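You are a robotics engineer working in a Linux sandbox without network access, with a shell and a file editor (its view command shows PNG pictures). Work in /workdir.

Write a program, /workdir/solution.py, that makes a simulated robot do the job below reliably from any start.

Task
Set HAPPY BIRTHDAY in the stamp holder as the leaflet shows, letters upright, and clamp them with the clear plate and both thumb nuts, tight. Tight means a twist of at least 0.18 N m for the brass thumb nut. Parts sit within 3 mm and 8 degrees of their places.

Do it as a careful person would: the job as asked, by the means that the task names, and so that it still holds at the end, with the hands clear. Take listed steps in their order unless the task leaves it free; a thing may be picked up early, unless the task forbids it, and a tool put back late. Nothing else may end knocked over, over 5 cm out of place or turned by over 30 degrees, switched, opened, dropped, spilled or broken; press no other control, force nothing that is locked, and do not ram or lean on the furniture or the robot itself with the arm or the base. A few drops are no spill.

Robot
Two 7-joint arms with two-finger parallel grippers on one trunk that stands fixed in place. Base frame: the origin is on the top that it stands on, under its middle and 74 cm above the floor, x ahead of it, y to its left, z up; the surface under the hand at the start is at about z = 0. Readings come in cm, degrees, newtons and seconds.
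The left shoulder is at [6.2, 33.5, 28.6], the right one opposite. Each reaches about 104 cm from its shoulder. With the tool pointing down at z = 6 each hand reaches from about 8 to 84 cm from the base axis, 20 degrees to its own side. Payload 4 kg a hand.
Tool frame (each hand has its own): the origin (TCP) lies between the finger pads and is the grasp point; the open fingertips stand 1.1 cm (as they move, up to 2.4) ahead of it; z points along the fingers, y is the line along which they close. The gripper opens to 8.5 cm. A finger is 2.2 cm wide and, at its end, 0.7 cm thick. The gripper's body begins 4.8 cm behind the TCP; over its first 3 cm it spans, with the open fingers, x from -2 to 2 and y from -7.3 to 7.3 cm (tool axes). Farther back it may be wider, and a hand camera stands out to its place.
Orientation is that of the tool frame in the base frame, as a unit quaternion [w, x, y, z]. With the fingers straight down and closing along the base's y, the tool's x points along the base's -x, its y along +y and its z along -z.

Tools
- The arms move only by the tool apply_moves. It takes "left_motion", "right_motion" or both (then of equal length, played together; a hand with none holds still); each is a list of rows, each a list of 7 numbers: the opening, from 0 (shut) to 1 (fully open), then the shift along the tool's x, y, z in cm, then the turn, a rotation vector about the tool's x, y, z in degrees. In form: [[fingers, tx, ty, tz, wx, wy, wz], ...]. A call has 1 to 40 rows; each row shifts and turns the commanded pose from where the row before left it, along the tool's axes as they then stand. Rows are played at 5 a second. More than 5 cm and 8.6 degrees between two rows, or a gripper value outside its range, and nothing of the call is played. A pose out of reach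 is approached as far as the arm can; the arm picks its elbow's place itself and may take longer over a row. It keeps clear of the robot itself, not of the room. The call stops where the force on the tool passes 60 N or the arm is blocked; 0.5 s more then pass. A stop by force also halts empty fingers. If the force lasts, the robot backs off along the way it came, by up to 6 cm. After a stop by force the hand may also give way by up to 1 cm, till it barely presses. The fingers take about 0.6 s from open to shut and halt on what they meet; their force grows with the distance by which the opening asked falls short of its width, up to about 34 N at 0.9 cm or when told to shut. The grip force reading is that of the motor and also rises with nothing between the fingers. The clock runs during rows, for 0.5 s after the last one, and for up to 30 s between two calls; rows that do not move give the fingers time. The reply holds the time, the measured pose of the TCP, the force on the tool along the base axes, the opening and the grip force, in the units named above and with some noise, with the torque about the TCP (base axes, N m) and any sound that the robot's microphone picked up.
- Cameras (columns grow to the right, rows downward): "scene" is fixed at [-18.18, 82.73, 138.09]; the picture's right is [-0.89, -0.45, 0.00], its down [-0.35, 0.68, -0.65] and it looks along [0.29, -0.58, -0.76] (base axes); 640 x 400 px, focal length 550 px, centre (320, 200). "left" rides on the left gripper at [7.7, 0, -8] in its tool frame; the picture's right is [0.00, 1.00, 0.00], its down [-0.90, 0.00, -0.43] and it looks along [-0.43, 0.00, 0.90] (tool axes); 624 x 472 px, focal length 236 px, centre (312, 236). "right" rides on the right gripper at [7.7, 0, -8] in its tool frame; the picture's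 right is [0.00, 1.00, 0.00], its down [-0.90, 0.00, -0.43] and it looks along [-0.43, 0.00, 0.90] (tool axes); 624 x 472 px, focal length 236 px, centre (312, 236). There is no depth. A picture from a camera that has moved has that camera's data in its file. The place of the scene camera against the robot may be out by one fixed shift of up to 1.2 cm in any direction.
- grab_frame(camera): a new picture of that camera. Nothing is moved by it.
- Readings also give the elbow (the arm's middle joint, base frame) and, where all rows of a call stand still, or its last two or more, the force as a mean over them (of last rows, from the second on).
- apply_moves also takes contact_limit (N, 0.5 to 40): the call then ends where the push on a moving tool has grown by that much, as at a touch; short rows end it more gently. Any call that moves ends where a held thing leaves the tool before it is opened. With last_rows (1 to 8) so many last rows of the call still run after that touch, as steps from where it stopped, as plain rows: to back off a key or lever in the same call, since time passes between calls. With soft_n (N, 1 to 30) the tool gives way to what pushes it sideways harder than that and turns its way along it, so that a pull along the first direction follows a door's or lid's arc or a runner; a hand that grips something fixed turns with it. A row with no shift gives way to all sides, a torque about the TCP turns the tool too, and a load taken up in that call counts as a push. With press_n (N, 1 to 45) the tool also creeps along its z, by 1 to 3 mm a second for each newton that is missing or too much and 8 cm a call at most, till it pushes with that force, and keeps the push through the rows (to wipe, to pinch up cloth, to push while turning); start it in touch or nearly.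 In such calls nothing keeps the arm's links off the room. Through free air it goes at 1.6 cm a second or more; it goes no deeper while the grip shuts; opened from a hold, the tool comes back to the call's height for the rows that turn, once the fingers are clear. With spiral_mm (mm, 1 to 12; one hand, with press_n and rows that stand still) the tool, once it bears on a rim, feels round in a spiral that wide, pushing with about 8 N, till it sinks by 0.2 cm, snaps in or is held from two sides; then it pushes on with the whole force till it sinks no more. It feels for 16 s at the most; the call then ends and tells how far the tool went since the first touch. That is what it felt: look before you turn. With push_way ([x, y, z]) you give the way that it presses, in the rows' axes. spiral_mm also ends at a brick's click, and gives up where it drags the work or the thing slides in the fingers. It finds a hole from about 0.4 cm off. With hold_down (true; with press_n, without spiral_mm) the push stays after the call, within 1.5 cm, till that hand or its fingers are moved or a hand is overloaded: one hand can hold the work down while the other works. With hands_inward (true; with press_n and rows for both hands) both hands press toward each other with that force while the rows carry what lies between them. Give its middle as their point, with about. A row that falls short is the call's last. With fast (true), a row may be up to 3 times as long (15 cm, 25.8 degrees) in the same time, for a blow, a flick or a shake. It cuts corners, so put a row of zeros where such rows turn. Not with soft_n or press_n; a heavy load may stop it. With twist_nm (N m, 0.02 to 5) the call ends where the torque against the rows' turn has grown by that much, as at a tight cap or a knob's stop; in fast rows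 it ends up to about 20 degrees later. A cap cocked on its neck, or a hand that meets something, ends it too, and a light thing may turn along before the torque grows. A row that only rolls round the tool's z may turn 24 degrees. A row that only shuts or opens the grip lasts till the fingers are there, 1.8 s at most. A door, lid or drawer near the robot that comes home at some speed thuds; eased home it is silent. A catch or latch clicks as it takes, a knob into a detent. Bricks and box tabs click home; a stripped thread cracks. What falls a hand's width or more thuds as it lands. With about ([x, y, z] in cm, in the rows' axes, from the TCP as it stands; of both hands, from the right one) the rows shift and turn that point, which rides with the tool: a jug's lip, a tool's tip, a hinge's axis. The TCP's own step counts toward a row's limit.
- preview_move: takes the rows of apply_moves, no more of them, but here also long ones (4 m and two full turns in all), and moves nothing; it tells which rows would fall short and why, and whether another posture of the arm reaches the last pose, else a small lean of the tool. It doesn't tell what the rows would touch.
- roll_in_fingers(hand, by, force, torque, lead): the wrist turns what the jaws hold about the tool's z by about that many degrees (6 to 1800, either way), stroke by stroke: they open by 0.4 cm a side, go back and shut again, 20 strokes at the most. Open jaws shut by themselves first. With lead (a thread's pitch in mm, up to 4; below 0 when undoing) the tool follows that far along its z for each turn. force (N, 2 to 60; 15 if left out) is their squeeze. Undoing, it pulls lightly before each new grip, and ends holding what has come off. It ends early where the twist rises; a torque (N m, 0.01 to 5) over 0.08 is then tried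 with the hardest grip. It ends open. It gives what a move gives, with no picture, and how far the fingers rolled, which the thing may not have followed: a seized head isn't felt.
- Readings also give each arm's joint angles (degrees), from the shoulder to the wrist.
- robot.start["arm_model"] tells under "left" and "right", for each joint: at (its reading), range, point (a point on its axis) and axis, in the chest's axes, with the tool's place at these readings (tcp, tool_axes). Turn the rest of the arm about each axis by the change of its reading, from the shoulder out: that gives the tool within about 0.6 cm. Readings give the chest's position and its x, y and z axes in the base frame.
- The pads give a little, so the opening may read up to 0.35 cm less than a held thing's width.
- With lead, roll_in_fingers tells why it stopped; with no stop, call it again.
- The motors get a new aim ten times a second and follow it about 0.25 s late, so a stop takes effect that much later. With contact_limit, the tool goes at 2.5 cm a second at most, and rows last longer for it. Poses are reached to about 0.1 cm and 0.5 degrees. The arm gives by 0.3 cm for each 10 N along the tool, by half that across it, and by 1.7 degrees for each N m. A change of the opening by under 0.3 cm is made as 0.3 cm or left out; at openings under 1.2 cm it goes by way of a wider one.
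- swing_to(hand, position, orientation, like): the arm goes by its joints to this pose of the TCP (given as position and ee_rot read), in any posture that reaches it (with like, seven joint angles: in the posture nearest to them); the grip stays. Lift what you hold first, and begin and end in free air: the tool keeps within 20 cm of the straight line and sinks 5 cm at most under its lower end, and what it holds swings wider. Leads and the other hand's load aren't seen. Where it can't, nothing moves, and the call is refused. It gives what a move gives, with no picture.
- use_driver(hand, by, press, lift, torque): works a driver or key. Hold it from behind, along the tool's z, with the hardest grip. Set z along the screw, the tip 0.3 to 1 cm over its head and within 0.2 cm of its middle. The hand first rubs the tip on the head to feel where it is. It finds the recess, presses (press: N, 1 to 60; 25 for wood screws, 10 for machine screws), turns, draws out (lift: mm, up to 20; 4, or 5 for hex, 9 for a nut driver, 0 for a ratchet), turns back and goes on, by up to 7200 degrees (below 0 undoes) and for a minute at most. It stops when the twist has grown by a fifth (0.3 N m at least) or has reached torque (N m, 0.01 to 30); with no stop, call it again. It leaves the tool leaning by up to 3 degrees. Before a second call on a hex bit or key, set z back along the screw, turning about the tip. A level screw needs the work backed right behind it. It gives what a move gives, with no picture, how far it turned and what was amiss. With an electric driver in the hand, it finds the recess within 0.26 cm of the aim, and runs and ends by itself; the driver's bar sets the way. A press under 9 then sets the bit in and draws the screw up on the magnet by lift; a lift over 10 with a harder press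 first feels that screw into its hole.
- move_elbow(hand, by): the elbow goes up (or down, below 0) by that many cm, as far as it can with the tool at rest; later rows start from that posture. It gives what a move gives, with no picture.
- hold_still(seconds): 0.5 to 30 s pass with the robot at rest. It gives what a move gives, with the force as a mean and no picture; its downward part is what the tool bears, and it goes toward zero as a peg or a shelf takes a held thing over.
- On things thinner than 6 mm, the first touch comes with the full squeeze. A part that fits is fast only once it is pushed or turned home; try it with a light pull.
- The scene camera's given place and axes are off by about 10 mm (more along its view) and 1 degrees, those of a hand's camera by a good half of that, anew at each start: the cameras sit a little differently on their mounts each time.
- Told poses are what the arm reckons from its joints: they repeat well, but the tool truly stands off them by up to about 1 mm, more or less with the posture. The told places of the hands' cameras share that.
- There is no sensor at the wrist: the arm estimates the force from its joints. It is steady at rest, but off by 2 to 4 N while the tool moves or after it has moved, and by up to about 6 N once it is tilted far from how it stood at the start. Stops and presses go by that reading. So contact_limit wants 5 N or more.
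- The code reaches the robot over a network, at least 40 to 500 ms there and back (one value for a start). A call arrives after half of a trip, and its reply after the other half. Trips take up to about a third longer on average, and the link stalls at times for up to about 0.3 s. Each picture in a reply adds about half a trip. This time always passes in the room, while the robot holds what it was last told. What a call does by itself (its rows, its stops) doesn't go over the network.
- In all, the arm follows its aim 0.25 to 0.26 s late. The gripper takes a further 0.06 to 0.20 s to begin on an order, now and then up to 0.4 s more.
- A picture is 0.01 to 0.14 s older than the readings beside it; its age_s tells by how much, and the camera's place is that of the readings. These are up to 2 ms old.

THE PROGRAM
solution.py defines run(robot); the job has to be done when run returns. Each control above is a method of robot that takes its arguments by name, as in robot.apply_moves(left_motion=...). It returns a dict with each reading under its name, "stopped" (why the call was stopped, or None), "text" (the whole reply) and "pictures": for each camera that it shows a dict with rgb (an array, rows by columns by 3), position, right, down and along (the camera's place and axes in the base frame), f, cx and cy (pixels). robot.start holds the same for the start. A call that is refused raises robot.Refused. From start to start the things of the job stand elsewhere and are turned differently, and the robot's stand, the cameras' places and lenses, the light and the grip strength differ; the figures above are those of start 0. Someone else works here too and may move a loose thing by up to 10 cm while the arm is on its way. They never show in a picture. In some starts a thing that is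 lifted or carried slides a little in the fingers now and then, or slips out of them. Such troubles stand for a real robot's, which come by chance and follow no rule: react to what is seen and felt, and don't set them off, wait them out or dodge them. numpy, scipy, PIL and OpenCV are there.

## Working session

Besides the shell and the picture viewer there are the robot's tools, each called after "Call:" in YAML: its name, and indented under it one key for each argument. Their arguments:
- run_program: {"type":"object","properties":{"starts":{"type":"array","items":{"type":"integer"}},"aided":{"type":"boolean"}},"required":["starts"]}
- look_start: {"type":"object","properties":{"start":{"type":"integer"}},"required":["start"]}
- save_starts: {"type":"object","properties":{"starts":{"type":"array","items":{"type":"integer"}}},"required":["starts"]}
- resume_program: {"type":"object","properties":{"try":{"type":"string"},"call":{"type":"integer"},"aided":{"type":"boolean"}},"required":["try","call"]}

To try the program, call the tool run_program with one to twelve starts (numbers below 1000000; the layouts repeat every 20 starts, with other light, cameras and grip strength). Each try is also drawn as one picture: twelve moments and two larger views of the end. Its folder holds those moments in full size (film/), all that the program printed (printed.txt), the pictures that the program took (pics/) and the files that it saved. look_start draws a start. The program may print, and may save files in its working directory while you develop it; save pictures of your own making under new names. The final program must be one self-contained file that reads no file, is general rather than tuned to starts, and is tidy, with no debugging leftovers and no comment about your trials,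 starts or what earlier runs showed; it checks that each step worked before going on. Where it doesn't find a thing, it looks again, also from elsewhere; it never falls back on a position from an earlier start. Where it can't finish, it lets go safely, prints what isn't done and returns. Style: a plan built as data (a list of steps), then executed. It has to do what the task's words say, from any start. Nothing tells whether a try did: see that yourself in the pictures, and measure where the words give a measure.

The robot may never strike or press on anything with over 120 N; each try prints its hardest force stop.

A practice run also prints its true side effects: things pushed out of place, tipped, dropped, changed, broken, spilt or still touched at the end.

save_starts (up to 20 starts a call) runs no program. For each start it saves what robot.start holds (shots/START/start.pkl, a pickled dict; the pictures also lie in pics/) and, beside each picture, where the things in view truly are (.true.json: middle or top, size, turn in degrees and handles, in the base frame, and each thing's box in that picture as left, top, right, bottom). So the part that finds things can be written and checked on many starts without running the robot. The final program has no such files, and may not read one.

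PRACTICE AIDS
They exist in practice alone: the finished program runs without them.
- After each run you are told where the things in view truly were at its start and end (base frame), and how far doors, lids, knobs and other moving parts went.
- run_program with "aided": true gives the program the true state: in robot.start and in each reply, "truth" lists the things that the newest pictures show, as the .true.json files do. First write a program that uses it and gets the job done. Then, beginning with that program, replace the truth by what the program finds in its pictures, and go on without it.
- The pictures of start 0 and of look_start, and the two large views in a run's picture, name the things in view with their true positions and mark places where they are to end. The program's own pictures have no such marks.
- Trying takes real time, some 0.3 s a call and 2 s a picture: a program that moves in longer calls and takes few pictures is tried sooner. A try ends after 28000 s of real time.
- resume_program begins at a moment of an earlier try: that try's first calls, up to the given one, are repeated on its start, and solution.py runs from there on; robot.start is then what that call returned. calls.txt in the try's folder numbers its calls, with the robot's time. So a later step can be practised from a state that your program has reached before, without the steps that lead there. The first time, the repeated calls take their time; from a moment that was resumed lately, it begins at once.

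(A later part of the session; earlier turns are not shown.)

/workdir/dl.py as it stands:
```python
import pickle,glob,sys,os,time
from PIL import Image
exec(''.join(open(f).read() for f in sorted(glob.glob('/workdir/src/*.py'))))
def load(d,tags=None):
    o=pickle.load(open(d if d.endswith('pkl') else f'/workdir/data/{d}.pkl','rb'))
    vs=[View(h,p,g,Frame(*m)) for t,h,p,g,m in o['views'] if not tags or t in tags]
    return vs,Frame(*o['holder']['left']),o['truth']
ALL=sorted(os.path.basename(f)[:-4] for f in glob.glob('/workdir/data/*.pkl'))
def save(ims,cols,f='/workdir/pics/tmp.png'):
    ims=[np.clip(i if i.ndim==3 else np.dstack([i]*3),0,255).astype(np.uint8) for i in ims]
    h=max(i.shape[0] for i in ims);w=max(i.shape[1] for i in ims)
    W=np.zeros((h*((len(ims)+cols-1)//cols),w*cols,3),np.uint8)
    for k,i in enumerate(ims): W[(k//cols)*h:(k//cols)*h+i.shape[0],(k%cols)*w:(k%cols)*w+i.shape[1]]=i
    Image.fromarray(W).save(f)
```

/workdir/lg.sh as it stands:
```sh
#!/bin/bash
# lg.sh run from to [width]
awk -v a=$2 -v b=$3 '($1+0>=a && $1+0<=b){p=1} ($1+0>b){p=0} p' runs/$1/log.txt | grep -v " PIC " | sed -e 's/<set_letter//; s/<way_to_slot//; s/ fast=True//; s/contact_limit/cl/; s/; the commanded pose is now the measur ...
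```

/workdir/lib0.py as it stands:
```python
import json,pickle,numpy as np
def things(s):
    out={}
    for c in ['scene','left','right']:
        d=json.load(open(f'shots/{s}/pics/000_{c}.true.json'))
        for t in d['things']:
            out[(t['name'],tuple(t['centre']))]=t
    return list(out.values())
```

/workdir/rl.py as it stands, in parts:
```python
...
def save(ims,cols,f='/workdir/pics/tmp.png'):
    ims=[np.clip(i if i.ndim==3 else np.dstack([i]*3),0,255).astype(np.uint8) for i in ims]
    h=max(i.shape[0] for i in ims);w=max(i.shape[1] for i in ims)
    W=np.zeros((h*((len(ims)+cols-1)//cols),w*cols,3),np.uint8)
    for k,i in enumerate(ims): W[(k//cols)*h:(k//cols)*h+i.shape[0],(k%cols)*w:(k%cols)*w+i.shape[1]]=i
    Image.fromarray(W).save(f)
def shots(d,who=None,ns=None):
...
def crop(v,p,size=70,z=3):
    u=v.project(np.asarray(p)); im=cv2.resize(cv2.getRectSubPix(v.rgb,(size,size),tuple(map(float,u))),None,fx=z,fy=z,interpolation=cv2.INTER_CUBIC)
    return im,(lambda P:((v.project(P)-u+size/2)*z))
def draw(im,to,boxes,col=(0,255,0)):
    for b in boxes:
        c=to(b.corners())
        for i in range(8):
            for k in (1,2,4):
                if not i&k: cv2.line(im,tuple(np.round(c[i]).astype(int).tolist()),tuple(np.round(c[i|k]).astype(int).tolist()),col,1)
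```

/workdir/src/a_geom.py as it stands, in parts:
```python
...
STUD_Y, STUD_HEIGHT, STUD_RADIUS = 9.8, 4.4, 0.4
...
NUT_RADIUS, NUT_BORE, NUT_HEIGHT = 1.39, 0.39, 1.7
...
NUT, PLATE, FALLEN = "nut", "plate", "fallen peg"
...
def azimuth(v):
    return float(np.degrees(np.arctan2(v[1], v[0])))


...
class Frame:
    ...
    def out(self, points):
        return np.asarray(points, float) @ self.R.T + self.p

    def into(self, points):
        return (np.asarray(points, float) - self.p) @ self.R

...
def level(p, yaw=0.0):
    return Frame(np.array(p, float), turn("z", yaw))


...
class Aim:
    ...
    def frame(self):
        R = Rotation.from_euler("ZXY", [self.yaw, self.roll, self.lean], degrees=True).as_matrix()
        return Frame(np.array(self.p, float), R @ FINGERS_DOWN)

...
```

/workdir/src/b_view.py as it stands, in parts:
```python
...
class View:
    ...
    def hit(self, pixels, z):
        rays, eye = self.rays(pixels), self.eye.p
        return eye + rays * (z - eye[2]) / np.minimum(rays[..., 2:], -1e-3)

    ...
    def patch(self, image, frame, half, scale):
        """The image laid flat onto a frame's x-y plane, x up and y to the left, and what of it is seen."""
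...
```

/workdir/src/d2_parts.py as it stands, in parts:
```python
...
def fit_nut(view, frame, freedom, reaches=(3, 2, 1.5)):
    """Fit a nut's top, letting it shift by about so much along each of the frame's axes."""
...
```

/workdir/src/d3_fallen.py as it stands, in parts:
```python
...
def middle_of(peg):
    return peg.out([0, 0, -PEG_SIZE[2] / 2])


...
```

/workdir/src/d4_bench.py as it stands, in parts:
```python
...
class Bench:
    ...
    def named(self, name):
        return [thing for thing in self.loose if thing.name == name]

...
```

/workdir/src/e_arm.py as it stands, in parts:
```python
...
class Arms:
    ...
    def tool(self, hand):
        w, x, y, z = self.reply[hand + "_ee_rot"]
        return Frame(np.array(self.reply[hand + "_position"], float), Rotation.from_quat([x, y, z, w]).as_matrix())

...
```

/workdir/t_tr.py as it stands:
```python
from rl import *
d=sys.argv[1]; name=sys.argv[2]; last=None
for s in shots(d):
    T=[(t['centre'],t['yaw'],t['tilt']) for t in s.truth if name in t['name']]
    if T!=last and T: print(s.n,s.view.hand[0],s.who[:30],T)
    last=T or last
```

```bash
cd /workdir && cat > t_nut.py <<'E'
from rl import *
ims=[]
for s in shots(sys.argv[1],'see_nut'):
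    v=s.view; H=s.holder[v.hand]; stud=STUD_Y*np.sign(H.into(v.tool.p)[1])
    res=[fit_nut(v,H@level([0,stud,b+NUT_HEIGHT]),(0.05,0.05,0.5)) for b in np.arange(STUD_HEIGHT-1.5,STUD_HEIGHT+.1,.3)]
    print(s.n,v.hand,[(round(H.into(f.p)[2]-1.7,2),round(sh,2)) for f,sh in res])
    im,to=crop(v,H.out([0,stud,4.6]),150,2)
    ims.append(im)
save(ims,5)
E
python3 t_nut.py 014_start3; cat src/b_view.py
```

```text
276 right [(np.float64(2.65), np.float64(0.27)), (np.float64(3.54), np.float64(0.92)), (np.float64(3.55), np.float64(0.92)), (np.float64(3.55), np.float64(0.92)), (np.float64(3.56), np.float64(0.92)), (np.float64(4.09), np.float64(0.18))]
291 right [(np.float64(3.26), np.float64(0.94)), (np.float64(3.27), np.float64(0.94)), (np.float64(3.27), np.float64(0.94)), (np.float64(3.28), np.float64(0.94)), (np.float64(4.04), np.float64(0.22)), (np.float64(4.53), np.float64(0.18))]
306 left [(np.float64(2.51), np.float64(0.32)), (np.float64(3.66), np.float64(0.97)), (np.float64(3.67), np.float64(0.97)), (np.float64(3.67), np.float64(0.97)), (np.float64(3.67), np.float64(0.97)), (np.float64(4.15), np.float64(0.15))]
329 left [(np.float64(2.96), np.float64(0.89)), (np.float64(2.97), np.float64(0.92)), (np.float64(3.12), np.float64(0.33)), (np.float64(3.81), np.float64(0.33)), (np.float64(4.14), np.float64(0.18)), (np.float64(4.4), np.float64(0.27))]
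332 right [(np.float64(2.81), np.float64(0.36)), (np.float64(3.37), np.float64(0.92)), (np.float64(3.38), np.float64(0.92)), (np.float64(3.38), np.float64(0.92)), (np.float64(3.38), np.float64(0.93)), (np.float64(4.17), np.float64(0.3))]
349 right [(np.float64(2.82), np.float64(0.62)), (np.float64(2.84), np.float64(0.65)), (np.float64(3.35), np.float64(0.18)), (np.float64(3.78), np.float64(0.18)), (np.float64(3.93), np.float64(0.21)), (np.float64(4.34), np.float64(0.25))]
352 left [(np.float64(2.98), np.float64(0.97)), (np.float64(2.98), np.float64(0.97)), (np.float64(3.35), np.float64(0.2)), (np.float64(3.75), np.float64(0.16)), (np.float64(4.24), np.float64(0.21)), (np.float64(4.26), np.float64(0.28))]
359 left [(np.float64(2.85), np.float64(0.87)), (np.float64(2.86), np.float64(0.89)), (np.float64(3.34), np.float64(0.21)), (np.float64(3.71), np.float64(0.2)), (np.float64(4.16), np.float64(0.2)), (np.float64(4.18), np.float64(0.21))]
362 right [(np.float64(2.7), np.float64(0.55)), (np.float64(2.71), np.float64(0.52)), (np.float64(3.26), np.float64(0.3)), (np.float64(3.53), np.float64(0.12)), (np.float64(4.18), np.float64(0.2)), (np.float64(4.23), np.float64(0.23))]

# ---------------------------------------------------------------- pictures

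class View:
    """One picture of a hand camera, with the tool pose at which it was taken."""

    def __init__(self, hand, picture, gap, mount=CAMERA_MOUNT):
        self.hand, self.gap, self.mount = hand, gap, mount
        self.rgb = cv2.GaussianBlur(picture["rgb"].astype(np.float32), (0, 0), 0.5)
        self.grey = picture["rgb"].mean(2).astype(np.float32)
        self.focal = picture["f"]
        self.centre = np.array([picture["cx"], picture["cy"]]) - 0.5
        axes = np.column_stack([picture["right"], picture["down"], picture["along"]])
        told = Frame(np.array(picture["position"], float), Rotation.from_matrix(axes).as_matrix())
        self.tool = told @ CAMERA_MOUNT.inverse()

    @property
    def eye(self):
        return self.tool @ self.mount

    def project(self, points, eye=None):
        q = (eye or self.eye).into(points)
        return q[..., :2] / np.maximum(q[..., 2:], 0.3) * self.focal + self.centre

    def rays(self, pixels):
        flat = (np.asarray(pixels, float) - self.centre) / self.focal
        return unit(np.concatenate([flat, np.ones(flat.shape[:-1] + (1,))], -1) @ self.eye.R.T)

    def hit(self, pixels, z):
        rays, eye = self.rays(pixels), self.eye.p
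        return eye + rays * (z - eye[2]) / np.minimum(rays[..., 2:], -1e-3)

    def fineness(self, point):
        """Pixels to a cm of a level face at the point."""
        eye, ray = self.eye, unit(point - self.eye.p)
        return self.focal / max(eye.into(point)[2], 1.0) * np.sqrt(max(-ray[2], 0) / max(ray @ eye.R[:, 2], 0.1))

    def cover(self, boxes, grow=0.0):
        """The pixels that the boxes cover."""
        mask, eye = np.zeros(self.rgb.shape[:2], np.uint8), self.eye
        for box in boxes:
            corners = box.corners(grow)
            if eye.into(corners)[:, 2].max() > 1.0:
                hull = cv2.convexHull(np.round(self.project(corners, eye) * 8).astype(np.int32))
                cv2.fillConvexPoly(mask, hull, 1, shift=3)
        return mask > 0

    def open_field(self):
        """The pixels that show the room and not the robot's own fingers."""
        if getattr(self, "_field", (None,))[0] is not self.mount:
            grow = 0.5 if self.mount is CAMERA_MOUNT else 0.06
            free = ~self.cover([Box(self.tool @ b.frame, b.half) for b in finger_boxes(self.gap)], grow)
            free[:2], free[-2:], free[:, :2], free[:, -2:] = False, False, False, False
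            self._field = (self.mount, free)
        return self._field[1]

    def sees(self, points, boxes=(), grow=0.0):
        eye = self.eye
        seen = lookup(self.open_field(), self.project(points, eye)) & (eye.into(points)[..., 2] > 2.0)
        for box in boxes:
            seen &= ~box.hides(eye.p, points, grow)
        return seen

    def patch(self, image, frame, half, scale):
        """The image laid flat onto a frame's x-y plane, x up and y to the left, and what of it is seen."""
        xs, ys = ((np.arange(int(round(2 * h * scale)))[::-1] + 0.5) / scale - h for h in half)
        grid = frame.out(np.stack([*np.meshgrid(xs, ys, indexing="ij"), np.zeros((len(xs), len(ys)))], -1))
        pixels = self.project(grid).astype(np.float32)
        flat = cv2.remap(image, pixels, None, cv2.INTER_LINEAR, borderMode=cv2.BORDER_REPLICATE)
        return flat, lookup(self.open_field(), pixels)


def lookup(image, pixels):
    """The values at the nearest pixels; the border stands in for what lies outside."""
    columns = np.clip(np.rint(pixels[..., 0]), 0, image.shape[1] - 1).astype(int)
    rows = np.clip(np.rint(pixels[..., 1]), 0, image.shape[0] - 1).astype(int)
    return image[rows, columns]


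def ratio(view, a, b):
    """How much stronger one colour channel is than another, whatever the brightness."""
    return np.log((view.rgb[..., a] + 10) / (view.rgb[..., b] + 10))


def peaks(score, least, size):
    return zip(*np.nonzero((score > least) & (score == cv2.dilate(score, np.ones((size, size))))))


def sample(image, pixels):
    return map_coordinates(image, [pixels[..., 1], pixels[..., 0]], order=1, mode="nearest")


@dataclass
class Outline:
    """Points on a thing's edges, with the edges' directions and the ways toward their inner side."""
    points: np.ndarray
    along: np.ndarray
    inward: np.ndarray

    def __add__(self, other):
        return Outline(*(np.concatenate([a, b]) for a, b in zip(vars(self).values(), vars(other).values())))

    def only(self, keep):
        return Outline(self.points[keep], self.along[keep], self.inward[keep])

    def placed(self, frame):
        return Outline(frame.out(self.points), self.along @ frame.R.T, self.inward @ frame.R.T)


def rectangle(centre, size, spacing, hollow=False):
    rows = []
    for axis, sign in itertools.product((0, 1), (1, -1)):
        normal, along, reach = np.eye(3)[axis] * sign, np.eye(3)[1 - axis], size[1 - axis] / 2 - 0.25
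        for t in np.linspace(-reach, reach, max(2, int(2 * reach / spacing) + 1)):
            rows.append((centre + normal * size[axis] / 2 + along * t, along, normal if hollow else -normal))
    return Outline(*(np.array(column) for column in zip(*rows)))


def circle(centre, radius, count, hollow=False):
    a = np.arange(count) * 2 * np.pi / count
    out = np.column_stack([np.cos(a), np.sin(a), 0 * a])
    return Outline(centre + radius * out, np.cross(UP, out), out if hollow else -out)


def find_edges(view, image, outline, reach, signed=True, eye=None):
    """Search across each outline point for the steepest step, which if signed rises inward.
    Gives the pixels found, the search directions and the steps' heights."""
    start = view.project(outline.points, eye)
    along = unit(view.project(outline.points + 0.01 * outline.along, eye) - start)
    across = np.column_stack([-along[:, 1], along[:, 0]])
    inward = view.project(outline.points + 0.01 * outline.inward, eye) - start
    across *= np.where((across * inward).sum(1) < 0, -1, 1)[:, None]
    offsets = np.arange(-reach - 1.0, reach + 1.01, 0.5)
    line = start[:, None] + across[:, None] * offsets[:, None]
    strip = line[None] + np.array([-1, 0, 1])[:, None, None, None] * along[:, None]
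    planes = [image] if image.ndim == 2 else [image[..., k] for k in range(image.shape[2])]
    profile = np.stack([sample(plane, strip).mean(0) for plane in planes])
    steps = profile[..., 2:] - profile[..., :-2]
    steps = steps[0] if signed else np.linalg.norm(steps, axis=0)
    best, index = steps[:, 1:-1].argmax(1) + 1, np.arange(len(start))
    before, peak, after = (steps[index, best + k] for k in (-1, 0, 1))
    shift = np.clip(0.5 * (before - after) / np.minimum(before - 2 * peak + after, -1e-6), -1, 1)
    peak = np.where((peak >= before) & (peak >= after), peak, 0.0)
    return start + across * (offsets[best + 1] + 0.5 * shift)[:, None], across, peak


def solve(residuals, x, spread, softness, rounds=4):
    """Robust least squares; spread tells how far each unknown is expected to lie from zero."""
    x, spread = np.array(x, float), np.asarray(spread, float)
    for _ in range(rounds):
        r = residuals(x)
        J = np.column_stack([(residuals(x + step) - r) / 1e-4 for step in np.eye(len(x)) * 1e-4])
        weight = 1 / (1 + (r / softness) ** 2) / 0.5 ** 2
        x -= np.linalg.solve(J.T @ (J * weight[:, None]) + np.diag(spread ** -2),
                             J.T @ (weight * r) + x / spread ** 2)
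    return x


def fit_edges(parts, place, spread, reaches, floor=3.0):
    """Fit outlines to pictures. parts holds (view, image, outline, signed); place(x, k) gives the
    thing's frame and the camera's frame for part k. Edges may seem a little fatter or thinner
    than they are, which is fitted as well. Gives x and, for each part, the share of points on an edge."""
    x, shares = np.zeros(len(spread) + 1), np.zeros(len(parts))
    used = [(k, *part) for k, part in enumerate(parts) if len(part[2].points)]
    for reach in reaches if used else ():
        found = []
        for k, view, image, outline, signed in used:
            frame, eye = place(x[:-1], k)
            pixels, across, height = find_edges(view, image, outline.placed(frame), reach, signed, eye)
            keep = height > floor
            found.append((k, view, outline.points[keep], pixels[keep], across[keep]))

        def residuals(y):
            gaps = []
            for k, view, points, pixels, across in found:
                frame, eye = place(y[:-1], k)
                gaps.append(((view.project(frame.out(points), eye) - pixels) * across).sum(1) - y[-1])
            return gaps

        x = solve(lambda y: np.concatenate(residuals(y)), x, [*spread, 0.3], max(0.5, reach / 4), rounds=3)
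        for (k, _, _, outline, _), gaps in zip(used, residuals(x)):
            shares[k] = np.sum(np.abs(gaps) < 0.8) / len(outline.points)
    return x[:-1], shares
```

View /workdir/pics/tmp.png

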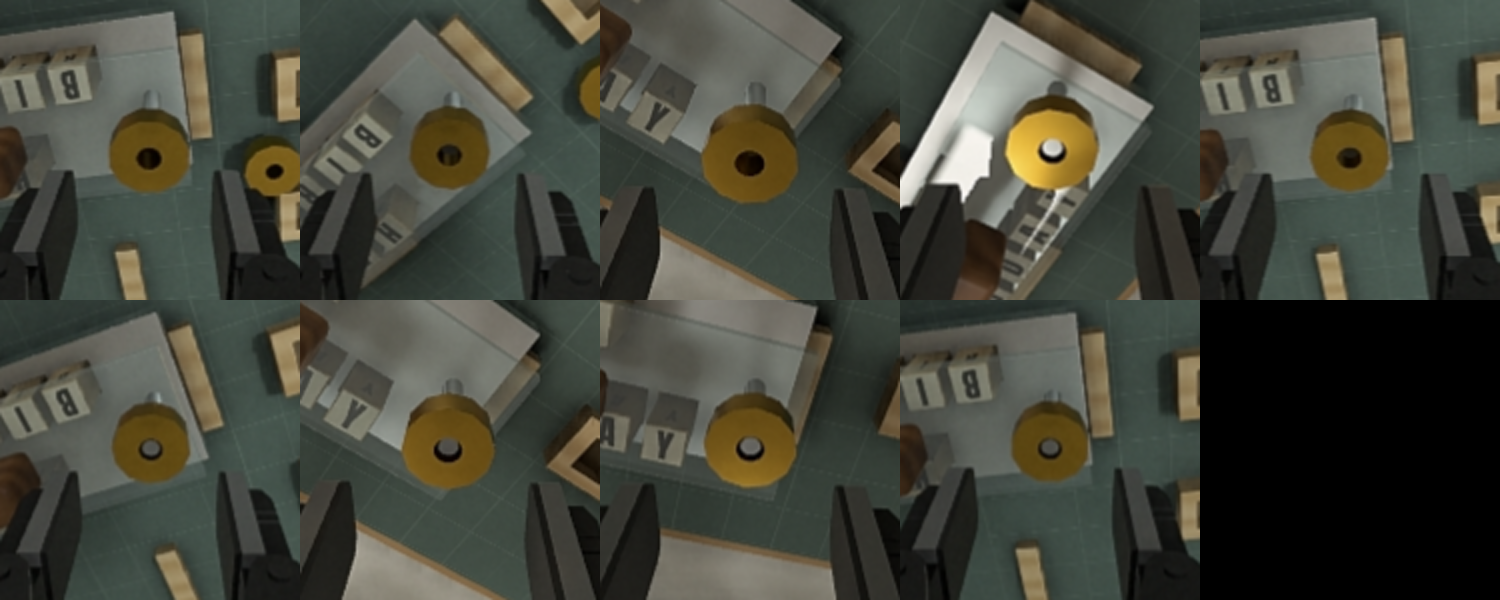

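```bash
cd /workdir && grep -h " preview " runs/01[1-4]*/log.txt | cut -c1-330 | sort -k2 | awk '{k=$3 $4; if(c[k]++<3) print}'; cat src/d3_fallen.py; cat t_plan.py
```

```text
125 preview right can_follow<take<stand_up<find<way_to_slot<set_letter right hand would fall short: row 9 (row 9: the arm would meet the robot's body; short by 3.1 cm and 19.0 degrees; another posture of the arm reaches the last pose)
127 preview right can_follow<take<stand_up<find<way_to_slot<set_letter right hand would fall short: row 9 (row 9: the arm would meet the robot's body; short by 5.7 cm and 38.0 degrees; another posture of the arm reaches the last pose)
171 preview right can_follow<take<stand_up<find<way_to_slot<set_letter right hand would fall short: row 9 (row 9: the arm would meet the robot's body; short by 5.7 cm and 38.0 degrees; another posture of the arm reaches the last pose)


# ---------------------------------------------------------------- pegs that have fallen over

def peg_parts(frame):
    """A peg's wooden body and its rubber letter; the frame lies in the middle of the label."""
    length = PEG_SIZE[2] - RUBBER_SIZE[2]
    return (Box.at(frame, (0, 0, -length / 2), (*PEG_SIZE[:2], length)),
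            Box.at(frame, (0, 0, -length - RUBBER_SIZE[2] / 2), RUBBER_SIZE))


def lying(middle, heading, rise=0.0, roll=0.0):
    """The frame of a peg whose label points along the heading and rises by so many degrees."""
    R = Rotation.from_euler("ZYZ", [heading, 90 - rise, roll], degrees=True).as_matrix()
    return Frame(middle + R[:, 2] * PEG_SIZE[2] / 2, R)


def middle_of(peg):
    return peg.out([0, 0, -PEG_SIZE[2] / 2])


def stray_colours(view, bench):
    """Two images, from -1 to 1: where wood and where red rubber shows that no known thing accounts for."""
    mat = bench.holder.out([(x, y, BOARD_HEIGHT - HOLDER_TOP) for x in range(-9, 22, 2) for y in range(-39, 40, 2)])
    known = bench.coloured()
    mat = view.project(mat[view.sees(mat, known)])
    free = view.open_field() & ~view.cover(known, 0.18) & (len(mat) > 8)
    warm, red = (image - (np.percentile(lookup(image, mat), 40) if len(mat) else 0)
                 for image in (ratio(view, 0, 2), ratio(view, 0, 1)))
    red = np.clip((red - 0.35 * warm - 0.2) / 0.1, 0, 1)
    return np.clip((warm - 0.31) / 0.1, -1, 1 - 1.5 * red) * free, red * free


def spot_fallen(views, bench):
    """The places where several pictures agree on a stray piece of wood."""
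    rays = []
    for k, view in enumerate(views):
        wood = cv2.morphologyEx((stray_colours(view, bench)[0] > 0.3).astype(np.uint8), cv2.MORPH_OPEN, np.ones((5, 5)))
        _, _, stats, centres = cv2.connectedComponentsWithStats(wood)
        for area, centre in zip(stats[1:, cv2.CC_STAT_AREA], centres[1:]):
            p = view.hit(centre, 2.0)
            if view.fineness(p) > 5 and 1.5 < area / view.fineness(p) ** 2 < 18:
                rays.append((k, (view.eye.p, view.rays(centre))))
    places = []
    for (k, a), (m, b) in itertools.combinations(rays, 2):
        p, miss = meet([a, b], 2.0)
        if k != m and angle_between(a[1], b[1]) > 10 and miss < 0.5 and -0.5 < p[2] < 5.0 and bench.within_reach(p):
            places.append(p)
    found = []
    while places:
        near = np.linalg.norm(np.array(places)[:, None] - places, axis=2) < 1.5
        group = near[near.sum(1).argmax()]
        found.append(np.median(np.array(places)[group], 0))
        places = [p for p in places if np.linalg.norm(p - found[-1]) > 2.5]
    return found


class Shadow:
    """The stray colours of one picture around a place, against which a peg's outline is tried."""

    def __init__(self, view, bench, place):
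        self.view, self.eye = view, view.eye
        scale = view.focal / max(self.eye.into(place)[2], 5.0)
        self.size = int(9 * scale)
        self.corner = np.round(view.project(place) - self.size / 2)
        hidden = view.cover([box for box in bench.slabs() if box.hides(self.eye.p, place - 0.5 * UP)])
        cut = np.float32([[1, 0, -self.corner[0]], [0, 1, -self.corner[1]]])
        self.wood, self.red = (cv2.warpAffine((image * ~hidden / scale ** 2).astype(np.float32), cut, (self.size,) * 2)
                               for image in stray_colours(view, bench))

    def fill(self, points):
        mask = np.zeros((self.size,) * 2, np.uint8)
        pixels = np.round((self.view.project(points, self.eye) - self.corner) * 8).astype(np.int32)
        return cv2.fillConvexPoly(mask, cv2.convexHull(pixels), 255, cv2.LINE_AA, 3).astype(np.float32) / 255

    def masks(self, peg):
        body, rubber = (box.corners(-0.06) for box in peg_parts(peg))
        wood, red = self.fill(body), self.fill(rubber)
        if peg.into(self.eye.p)[2] > 0:
            return wood - self.fill(body[1::2]), red * (1 - wood)
        return wood * (1 - red), red

    def score(self, peg):
        wood, red = self.masks(peg)
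        return np.vdot(wood, self.wood) + 2 * np.vdot(red, self.red)

    def agreement(self, peg):
        """How much of the outline is wood, from -1 to 1, and over how many square cm that is seen."""
        wood = self.masks(peg)[0]
        area = np.vdot(wood, np.abs(self.wood))
        return np.vdot(wood, self.wood) / max(area, 1e-3), area


def fit_fallen(views, bench, place):
    """The frame of the peg that lies or leans at about the place, or None."""
    shadows = [Shadow(view, bench, place) for view in views if view.sees(place[None])[0]]
    if len(shadows) < 2:
        return None

    def pose(x):
        return lying(x[:3], *(20 * x[3:]))

    def misfit(x):
        return 0.05 * x[5] ** 2 - np.mean([shadow.score(pose(x)) for shadow in shadows])

    def polish(x, free):
        steps = np.eye(6)[free]
        y = minimize(lambda y: misfit(x + y @ steps), np.zeros(len(free)), method="Nelder-Mead", options=dict(
            initial_simplex=0.4 * np.eye(len(free) + 1)[:, 1:], xatol=0.02, fatol=0.003, maxfev=350)).x
        return x + y @ steps

    starts = [np.r_[place - 0.3 * UP, heading / 20, rise / 20, 0] for heading in range(0, 180, 15)
              for rise in (-35, 0, 35)]
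    x = polish(min(starts, key=misfit), [0, 1, 2, 3, 4])
    other_end = np.r_[x[:3] + pose(x).R[:, 2] * RUBBER_SIZE[2], x[3] + 9, -x[4], 0]
    x = min((polish(start, [0, 1, 2, 3, 4, 5]) for start in (x, other_end)), key=misfit)
    flat = np.r_[x[:2], bench.floor(x[:3], slots=False) + PEG_SIZE[0] / 2, x[3], 0, 0]
    if abs(x[2] - flat[2]) < 0.45 and abs(20 * x[4]) < 12:
        x = polish(flat, [0, 1, 3])
    checks = [shadow.agreement(pose(x)) for shadow in shadows]
    clear = [share for share, area in checks if area > 2.0]
    return pose(x) if len(clear) >= 2 and min(clear) > 0.55 else None
from dl import *
import json
class FakeRobot:
    class Refused(Exception): pass
    def __init__(s,n): s.start=pickle.load(open(f'shots/{n}/start.pkl','rb'))
def truth_of(n):
    T={}
    for f in glob.glob(f'shots/{n}/pics/*.true.json'):
        for t in json.load(open(f))['things']: T[(t['name'],tuple(np.round(t['centre'][:2],0)))]=t
    return list(T.values())
def job_of(n):
    T=truth_of(n); J=Job(FakeRobot(n))
    pl=[t for t in T if 'plate' in t['name']][0]
    H=level([pl['centre'][0]-11.5,pl['centre'][1],3.2],0)
    J.bench=B=Bench(H); J.planner=Planner(J.arms,B); J.holder={h:H for h in HANDS}; J.arms.elbow_bound=H.p[1]-ELBOW_WIDTH
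    for t in T:
        c=np.array(t['centre'])
        if 'peg' in t['name']:
            if t['tilt']<5: B.loose.append(Thing(t['name'].split()[1].upper(),level(c+2*UP,t['yaw']+90)))
            else: print('   fallen',t['name'],H.into(c).round(1),t['yaw'],t['tilt'])
        elif 'nut' in t['name']: B.loose.append(Thing(NUT,level([*c[:2],3.2])))
        elif 'plate' in t['name']: B.loose.append(Thing(PLATE,level([*c[:2],2.75],t['yaw']+90)))
    return J
def show(w):
    return '%s c%.2f pick y%.0f l%.0f place y%.0f l%.0f g%.1f'%(w.hand[0],w.cost,w.pick.yaw,w.pick.lean,w.place.yaw,w.place.lean,w.gap)+' x%.2f'%w.held.out([0,0,-.9])[0]
if __name__=='__main__':
    for n in map(int,sys.argv[1:]) if sys.argv[1:] else range(20):
        J=job_of(n); B=J.bench; P=J.planner; print(n,B.holder.p); t0=time.time(); line=[]
        for slot in SLOTS:
            pegs=B.named(slot.letter)
            goals=[J.seated('left',slot,y) for y in ((0,180) if slot.letter == "I" else (0,))]
            ways=[w for w in (P.best(P.picks(p),goals) for p in pegs) if w]
            if ways:
                w=min(ways,key=lambda w:w.cost); B.forget([w.thing]); line.append('%s:%s%.1f'%(slot.letter,w.hand[0],w.cost))
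                if len(sys.argv)>1: print('  ',slot.letter,B.holder.into(w.thing.frame.p).round(1),round(w.thing.frame.yaw),show(w))
            elif pegs:
                w=P.upright(P.picks(pegs[0]),(0,25,-25,50,-50)); B.forget([pegs[0]]); line.append('%s:ASIDE%s'%(slot.letter,'%.1f'%w.cost if w else 'NONE'))
                print('  ',slot.letter,B.holder.into(pegs[0].frame.p).round(1),round(pegs[0].frame.yaw),w and show(w), w and B.holder.into(w.goal.p).round(1))
            else: line.append(slot.letter+':-')
            B.placed[slot]=Thing(slot.letter,goals[0])
        w=P.best(P.picks(B.named(PLATE)[0]),[J.plate_home('left',y) for y in (0,180)]); line.append('plate:'+(show(w) if w else 'NONE'))
        B.forget(B.named(PLATE)); B.placed[PLATE]=Thing(PLATE,J.plate_home('left'))
        for stud in (STUD_Y,-STUD_Y):
            goals=[J.on_stud('left',stud,STUD_HEIGHT-NUT_SLIP,y) for y in range(0,360,30)]
            ways=[w for w in (P.best(P.picks(p),goals) for p in B.named(NUT)) if w]
            w=min(ways,key=lambda w:w.cost,default=None); line.append('nut:'+('%s%.1f'%(w.hand[0],w.cost) if w else 'NONE'))
            if w: B.forget([w.thing])
        print('  ',' '.join(line),'%.1fs'%(time.time()-t0))
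```

```bash
cd /workdir && ./lg.sh 013_start1 92 178 170 | sed -e 's/<stand_up<find//' | cut -c1-175 | sed -n 1,45p; python3 t_tr.py 013_start1 "letter p"
```

```text
92 t105.3 mv park<take left=10 -> [38.65, 31.09, 16.28] y-69.9 l0.0 r0.0 g2.57 F [-2.0, 2.8, 1.3]  J 23 15 24 121 -8 46 76
94 t109.7 mv travel<take right=18 -> [31.72, 6.95, 10.35] y-18.5 l9.9 r0.1 g2.59 F [-0.8, -0.7, 2.0]  J 50 38 -2 94 -11 52 -63
96 t112.5 mv take right=6 cl=9 -> [31.59, 6.96, 6.22] y-18.5 l9.9 r0.0 g2.59 F [-1.2, 0.3, 1.1]  J 50 42 -2 96 -11 46 -62
97 t113.8 mv grip<take right=1 -> [31.63, 6.92, 6.22] y-18.5 l9.9 r0.0 g1.49 F [-0.8, 0.2, 1.1]  J 50 42 -2 96 -11 46 -62
98 t115.2 mv take right=3 cl=20 -> [31.64, 6.94, 8.34] y-18.5 l9.9 r0.0 g1.49 F [0.7, -0.3, 0.1]  J 50 40 -2 95 -11 49 -62
99 t119.9 mv travel<bring right=20 -> [24.05, -7.33, 10.97] y90.4 l9.9 r0.0 g1.49 F [-0.5, -2.0, -0.1]  J 42 27 -24 119 20 47 11
101 t124.0 mv lower<seat right=13 cl=7 -> [23.94, -7.23, 6.39] y90.6 l9.7 r-0.0 g1.49 F [0.5, 2.2, 1.0] STOP 13: touch J 45 32 -20 122 25 39 7
102 t125.2 mv grip<release right=1 -> [23.92, -7.33, 6.39] y90.5 l10.2 r0.0 g2.57 F [-0.1, -0.2, 0.0]  J 45 33 -20 121 25 40 7
103 t126.9 mv release right=5 -> [23.89, -7.33, 10.48] y90.5 l10.2 r0.0 g2.57 F [0.5, -2.6, 0.3]  J 42 27 -23 119 21 47 10
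== set letter 4, P try 0 after call 104 cpu 9
106 t130.1 mv travel<inspect right=11 -> [40.67, -24.04, 11.96] y93.7 l0.1 r0.1 g8.52 F [-1.0, -1.4, 0.2]  J -3 25 -22 118 14 40 65
109 t133.6 mv travel<inspect right=12 -> [41.8, -24.44, 12.0] y14.2 l0.1 r0.2 g8.52 F [-1.7, -1.7, 1.7]  J 11 24 -3 117 2 40 -1
112 t137.2 mv travel<inspect right=12 -> [45.75, -23.55, 12.02] y-65.8 l-0.1 r0.1 g8.52 F [-2.3, -2.8, 1.3]  J 25 28 16 110 -11 44 -68
114 t144.2 mv park<take right=19 -> [39.16, -44.95, 16.24] y69.9 l-0.1 r0.1 g8.52 F [-0.9, 0.1, -0.4]  J -29 18 -11 116 5 47 85
116 t145.3 move_elbow raise_elbow<travel<take by=15 -> [38.65, 31.11, 16.27] y-70.0 l0.0 r0.0 g2.57 F [-2.2, 2.7, 1.7]  J 22 14 24 121 -8 46 76
117 t148.6 mv travel<take left=13 -> [44.34, -20.95, 14.11] y-3.4 l-28.7 r4.9 g2.57 F [-0.6, 1.7, 1.7]  J 89 56 49 69 -15 54 -49
118 t150.6 move_elbow raise_elbow<travel<take by=15 -> [44.43, -20.81, 14.14] y-3.3 l-28.7 r5.0 g2.57 F [-2.0, 0.7, 2.1]  J 77 51 21 68 14 54 -67
119 t152.3 mv travel<take left=5 -> [44.64, -23.69, 7.66] y-0.1 l-29.9 r4.9 g2.57 F [0.8, 1.4, 0.3]  J 78 60 22 61 12 54 -73
121 t155.0 mv take left=5 cl=9 -> [44.65, -23.66, 4.24] y-0.1 l-29.8 r5.0 g2.57 F [-0.5, 2.4, 0.9]  J 78 63 22 62 12 50 -75
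122 t156.0 mv grip<take left=1 -> [44.65, -23.67, 4.28] y-0.1 l-29.8 r5.0 g1.51 F [-0.2, 2.2, 1.4]  J 78 63 22 62 12 50 -75
123 t157.4 mv take left=3 cl=20 -> [44.68, -23.71, 6.33] y-0.1 l-29.8 r5.0 g1.51 F [0.2, 1.7, 0.7]  J 78 61 22 61 12 52 -74
124 t162.3 mv travel<bring<put_down left=21 -> [40.87, 7.1, 7.19] y-89.7 l0.8 r0.0 g1.51 F [-2.6, 2.1, 2.0]  J 24 37 -20 106 19 40 35
126 t165.3 mv lower<put_down left=8 cl=7 -> [41.04, 7.2, 4.54] y-89.7 l0.3 r-0.2 g1.49 F [-0.2, 2.3, 0.2] STOP 8: touch J 24 40 -18 107 20 36 35
127 t166.3 mv grip<release<put_down left=1 -> [41.06, 7.19, 4.53] y-89.7 l0.3 r-0.2 g2.57 F [-0.3, 2.3, 0.1]  J 24 40 -18 107 20 36 35
128 t167.7 mv release<put_down left=4 -> [41.04, 7.22, 7.95] y-89.7 l0.3 r-0.2 g2.57 F [-2.7, 1.8, 2.1]  J 22 36 -20 106 19 41 36
130 t170.1 mv travel<inspect left=8 -> [40.95, 6.91, 12.02] y-117.3 l0.2 r0.3 g8.52 F [-1.8, 2.4, 1.0]  J 17 34 -30 104 22 48 60
133 t173.6 mv travel<inspect left=12 -> [40.96, 6.99, 11.98] y-37.4 l0.1 r-0.0 g8.52 F [-0.2, 0.6, 1.9]  J 30 31 -9 104 6 46 -5
136 t177.1 mv travel<inspect left=12 -> [41.05, 7.02, 11.98] y42.8 l-0.1 r-0.0 g8.52 F [-3.2, 0.6, 1.9]  J 44 30 11 104 -8 46 -72
139 t181.8 mv travel<take left=14 -> [41.08, 4.44, 7.71] y90.8 l-60.2 r-0.2 g2.59 F [-0.1, -0.2, -2.0]  J 70 75 36 54 4 103 -136
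141 t184.3 mv take left=5 cl=9 -> [41.02, 4.38, 4.27] y90.9 l-60.1 r-0.1 g2.59 F [0.5, 1.0, -0.6]  J 70 79 35 52 3 102 -137
142 t185.5 mv grip<take left=1 -> [41.03, 4.38, 4.25] y90.9 l-60.1 r-0.1 g1.51 F [0.4, 1.0, -0.6]  J 70 79 35 52 3 102 -137
143 t186.9 mv take left=3 cl=20 -> [41.05, 4.35, 6.29] y90.8 l-60.1 r-0.1 g1.51 F [2.1, 0.6, -0.4]  J 70 77 35 53 3 103 -136
144 t191.6 mv travel<bring<put_down left=20 -> [40.97, 9.01, 9.06] y90.2 l30.1 r0.1 g1.51 F [-2.8, 2.4, 3.9]  J 16 32 3 122 -63 35 -48
146 t194.7 mv lower<put_down left=8 cl=7 -> [41.03, 8.99, 6.16] y90.2 l30.1 r0.1 g1.51 F [-4.6, 0.2, 4.8] STOP 8: touch J 14 36 0 123 -69 32 -40
147 t195.8 mv grip<release<put_down left=1 -> [41.03, 8.99, 6.15] y90.2 l30.1 r0.1 g2.57 F [-4.3, 0.0, 4.3]  J 14 36 0 123 -69 32 -40
148 t197.4 mv release<put_down left=5 -> [41.05, 8.99, 11.68] y90.2 l30.1 r0.1 g2.57 F [-2.3, 1.2, 2.3]  J 17 28 5 121 -58 38 -54
151 t200.4 mv travel<inspect<put_down left=10 -> [40.99, 7.07, 12.03] y42.7 l-0.1 r-0.0 g8.52 F [-0.6, 0.6, 2.7]  J 45 30 13 105 -9 46 -71
154 t203.9 mv travel<inspect<put_down left=12 -> [40.95, 7.06, 11.99] y-37.4 l-0.0 r0.3 g8.52 F [-0.3, 2.0, 2.7]  J 31 31 -8 104 6 46 -4
157 t207.4 mv travel<inspect<put_down left=12 -> [41.02, 6.98, 12.02] y-117.2 l-0.0 r-0.2 g8.52 F [-0.2, -0.2, 1.9]  J 17 34 -29 103 21 48 62
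159 t210.0 mv park<inspect left=8 -> [38.82, 31.07, 16.14] y-69.6 l-0.2 r0.1 g8.52 F [-0.5, 1.3, 2.5]  J -12 16 -19 120 7 45 59
161 t212.0 mv travel<inspect right=6 -> [26.89, -52.85, 12.07] y37.2 l-0.1 r0.2 g8.52 F [-0.5, -0.4, 0.5]  J -44 16 0 130 0 34 81
164 t215.7 mv travel<inspect right=13 -> [26.87, -52.81, 11.97] y-42.8 l-0.0 r-0.1 g8.52 F [0.4, -1.9, 0.0]  J -31 16 16 131 -7 34 9
167 t219.3 mv travel<inspect right=13 -> [29.05, -49.47, 12.0] y-123.0 l0.0 r0.2 g8.52 F [0.5, -0.1, 0.8]  J -11 16 30 132 -14 34 -71
170 t228.9 mv travel<take right=26 -> [26.62, -53.1, 8.79] y46.7 l30.1 r0.2 g2.57 F [-1.7, -0.6, 0.6]  J -8 30 11 129 34 40 35
172 t232.2 mv take right=7 cl=9 -> [26.63, -53.04, 3.32] y46.7 l30.0 r0.2 g2.57 F [-1.0, -0.8, 2.4]  J -6 40 14 130 38 30 28
4 l look<find_holder [([31.8, 6.9, 3.5], 161.0, 0), ([26.9, -52.7, 0.8], 137.0, 90)]
100 r look<bring<set_letter [([24.0, -7.2, 8.2], -89.0, 0), ([26.9, -52.7, 0.8], 137.0, 90)]
104 r look<letter_faults<set_letter [([23.9, -7.0, 3.6], -90.0, 0), ([26.9, -52.7, 0.8], 137.0, 90)]
176 r look<look<take<stand_up<find<w [([23.9, -7.0, 3.6], -90.0, 0), ([28.4, -61.2, 0.8], 138.0, 90)]
```

```bash
cd /workdir && ./lg.sh 013_start1 170 202 190 | sed -e 's/<stand_up<find//' ; python3 - <<'E'
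from rl import *
ims=[]
for s in shots('013_start1',ns=[149,171,176]):
    ims.append(s.view.rgb)
    print(s.n,[(t.name,middle_of(t.frame).round(1)) for t in s.bench.loose if t.name in (FALLEN,'A')])
im=np.array(Image.open('runs/013_start1/film.png').convert('RGB'))[600:1000,:640]
save(ims+[im],2)
E
```

```text
170 t228.9 mv travel<take right=26 -> [26.62, -53.1, 8.79] y46.7 l30.1 r0.2 g2.57 F [-1.7, -0.6, 0.6]  J -8 30 11 129 34 40 35
172 t232.2 mv take right=7 cl=9 -> [26.63, -53.04, 3.32] y46.7 l30.0 r0.2 g2.57 F [-1.0, -0.8, 2.4]  J -6 40 14 130 38 30 28
173 t233.4 mv grip<take right=1 -> [26.65, -53.11, 3.34] y46.7 l30.1 r0.1 g0.00 F [-0.6, -0.9, 2.8]  J -6 40 14 130 38 30 28
174 t234.5 mv grip<take right=1 -> [26.65, -53.11, 3.34] y46.7 l30.0 r0.2 g2.59 F [-0.5, -0.8, 2.8]  J -6 40 14 130 38 30 28
175 t235.9 mv take right=4 -> [26.63, -53.11, 8.84] y46.8 l29.9 r0.1 g2.59 F [0.7, -1.2, -1.0]  J -8 30 11 129 34 40 35
-- trouble
177 t237.2 mv recover right=2 -> [26.62, -53.12, 10.99] y46.8 l29.9 r0.1 g2.59 F [-0.7, -1.1, -1.2]  J -8 27 10 128 33 44 37
== set letter 4, P try 1 after call 177 cpu 20
179 t240.2 mv travel<survey<find right=11 -> [33.95, -9.0, 16.12] y90.0 l0.0 r-0.3 g8.52 F [-0.9, -0.3, 0.1]  J 23 21 -22 113 11 48 38
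182 t242.3 mv travel<survey<find right=5 -> [34.09, -19.06, 16.18] y90.0 l0.2 r0.2 g8.52 F [-1.4, -0.2, -0.1]  J 8 14 -22 122 8 45 55
185 t244.6 mv travel<survey<find right=6 -> [34.17, -29.06, 16.17] y90.0 l0.2 r0.2 g8.52 F [-0.3, -1.8, 1.6]  J -8 11 -18 127 5 44 76
188 t246.7 mv travel<survey<find right=5 -> [34.14, -38.99, 16.27] y83.8 l0.1 r0.1 g8.52 F [-1.6, 0.5, -0.3]  J -22 10 -11 126 3 44 92
191 t248.8 mv travel<survey<find right=5 -> [34.19, -48.03, 16.2] y68.1 l0.0 r0.2 g8.52 F [-2.1, -0.2, 0.4]  J -32 14 -4 122 1 45 95
194 t251.2 mv travel<inspect right=6 -> [24.18, -53.45, 11.96] y29.0 l0.1 r0.1 g8.52 F [-0.4, -1.5, 0.1]  J -42 14 8 133 -3 33 81
197 t254.7 mv travel<inspect right=12 -> [20.99, -52.05, 11.97] y-51.0 l-0.1 r0.0 g8.52 F [0.6, -0.7, -0.4]  J -34 11 22 139 -8 31 11
200 t259.4 mv travel<inspect right=18 -> [36.44, -52.42, 12.02] y-131.2 l0.2 r-0.1 g8.52 F [-0.6, -0.8, 0.7]  J -11 24 28 119 -18 41 -80
-- trouble
== set letter 4, P try 2 after call 201 cpu 32
149 [('fallen peg', array([ 26.9, -52.9,   0.8]))]
171 [('A', array([41. ,  6.9,  3.5])), ('fallen peg', array([ 26.9, -52.8,   0.8]))]
176 [('A', array([41. ,  6.9,  3.5]))]
```

View /workdir/pics/tmp.png

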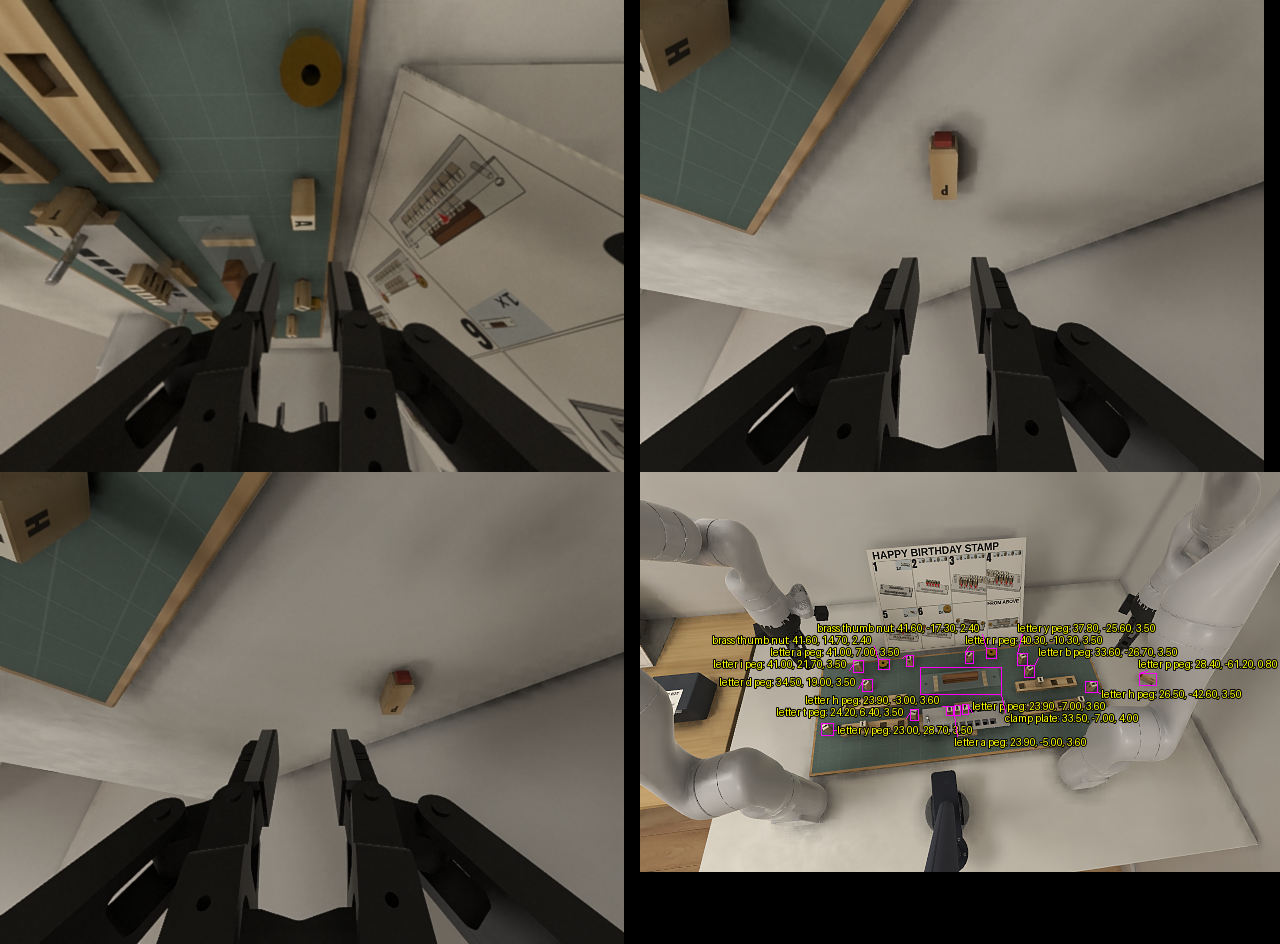

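```bash
cd /workdir && cat wall.py | head -30; python3 - <<'E'
from rl import *
for s in shots('013_start1',ns=[171]):
    print(s.bench.holder.into(s.view.hit(np.array([[620,183.],[400,262],[290,298]]),0.0)).round(1))
ims=[]
S=list(shots('013_start6','inspect'))
for s in S[3:7]:
    F=s.bench.named(FALLEN)
    print(s.n,[(s.bench.holder.into(middle_of(t.frame)).round(2),round(azimuth(t.frame.R[:,2])),round(t.frame.tilt)) for t in F],[(t['centre'],t['yaw'],t['tilt']) for t in s.truth if 'letter y' in t['name']])
    im,to=crop(s.view,np.array([31.5,34.4,2.3]),200,2)
    draw(im,to,[b for t in F for b in t.boxes]); ims.append(im)
print([(t.name,s.bench.holder.into(t.frame.p).round(1)) for t in s.bench.loose])
save(ims,4)
E
```

```text
from solution import *
import pickle
from lib0 import things
ims=[]
for s in (0,1,5,19):
    st=pickle.load(open(f'shots/{s}/start.pkl','rb')); pl=[t for t in things(s) if 'plate' in t['name']][0]['centre']
    v=View('right',st['pictures']['right'],8.5); c=np.array([pl[0]-11.5,pl[1],0])
    im,_=v.patch(v.rgb,level(c+[35,-45,0]),(35,40),5); im=np.ascontiguousarray(im.astype(np.uint8))
    for k in range(10,81,10): cv2.line(im,((k-5)*5,0),((k-5)*5,8),(255,0,0)); cv2.putText(im,str(-k),((k-5)*5-10,20),0,.4,(255,0,0))
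    for k in range(10,70,10): cv2.line(im,(0,(70-k)*5),(8,(70-k)*5),(255,0,0)); cv2.putText(im,str(k),(10,(70-k)*5+3),0,.4,(255,0,0))
    ims.append(im)
cv2.imwrite('/tmp/a.png',np.hstack(ims)[...,::-1])
for s in range(20):
    st=pickle.load(open(f'shots/{s}/start.pkl','rb')); print(s,np.round(st['left_joint angles']).astype(int),np.round(st['right_joint angles']).astype(int),st['right_elbow'])
[[ 18.9 -62.   -3.2]
 [  2.9 -62.3  -3.2]
 [-13.6 -61.5  -3.2]]
243 [(array([ 4.82, 31.19, -0.95]), 103, 90)] [([31.5, 34.4, 2.3], -169.0, 90), ([28.9, -0.9, 3.6], -90.0, 0)]
246 [(array([ 4.82, 31.19, -0.95]), 103, 90)] [([31.5, 34.4, 2.3], -169.0, 90), ([28.9, -0.9, 3.6], -90.0, 0)]
249 [(array([ 4.82, 31.19, -0.95]), 103, 90)] [([31.5, 34.4, 2.3], -169.0, 90), ([28.9, -0.9, 3.6], -90.0, 0)]
252 [(array([ 4.82, 31.19, -0.95]), 102, 90)] [([31.5, 34.4, 2.3], -169.0, 90), ([28.9, -0.9, 3.6], -90.0, 0)]
[('nut', array([16.6, 15.1, -0. ])), ('plate', array([11.6, -0.2, -0.4])), ('E', array([ 0.8, 26.1,  2.5])), ('K', array([  7.5, -21.8,   2.6])), ('nut', array([ 11.4, -20.5,   0.1])), ('N', array([  0.2, -31. ,   2.5])), ('fallen peg', array([ 4.4, 33.2, -0.9]))]
```

View /workdir/pics/tmp.png

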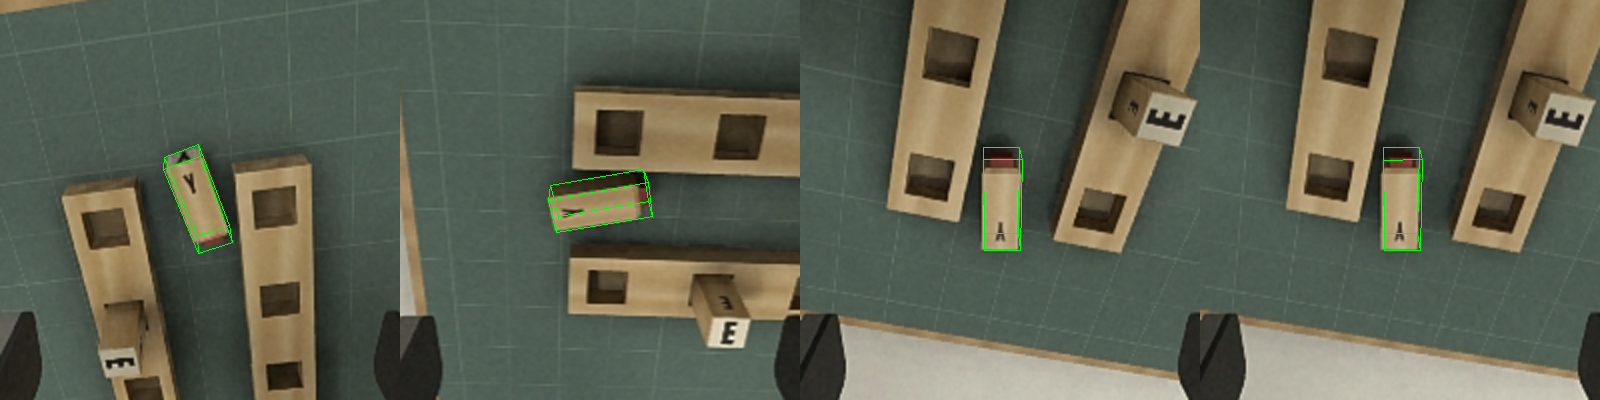

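```bash
cd /workdir && python3 - <<'E'
from rl import *
ims=[]
for d in ['013_start0','013_start1','013_start3','013_start6','013_start7','013_start9','013_start11','013_start17','012_start5','012_start12']:
    S=[s for s in shots(d,'survey') if s.view.hand=='right'][4]
    H=S.bench.holder
    im,_=S.view.patch(S.view.rgb,H@level([10,-55,-3.2]),(25,15),8); im=np.ascontiguousarray(np.clip(im*1.3,0,255).astype(np.uint8))
    for y in (-57,-60,-62,-65):
        c=int((15-(y+55))*8); cv2.line(im,(c,0),(c,25),(255,0,0)); cv2.line(im,(c,375),(c,400),(255,0,0))
    ims.append(im)
save(ims,5)
E
```

```text
(no output)
```

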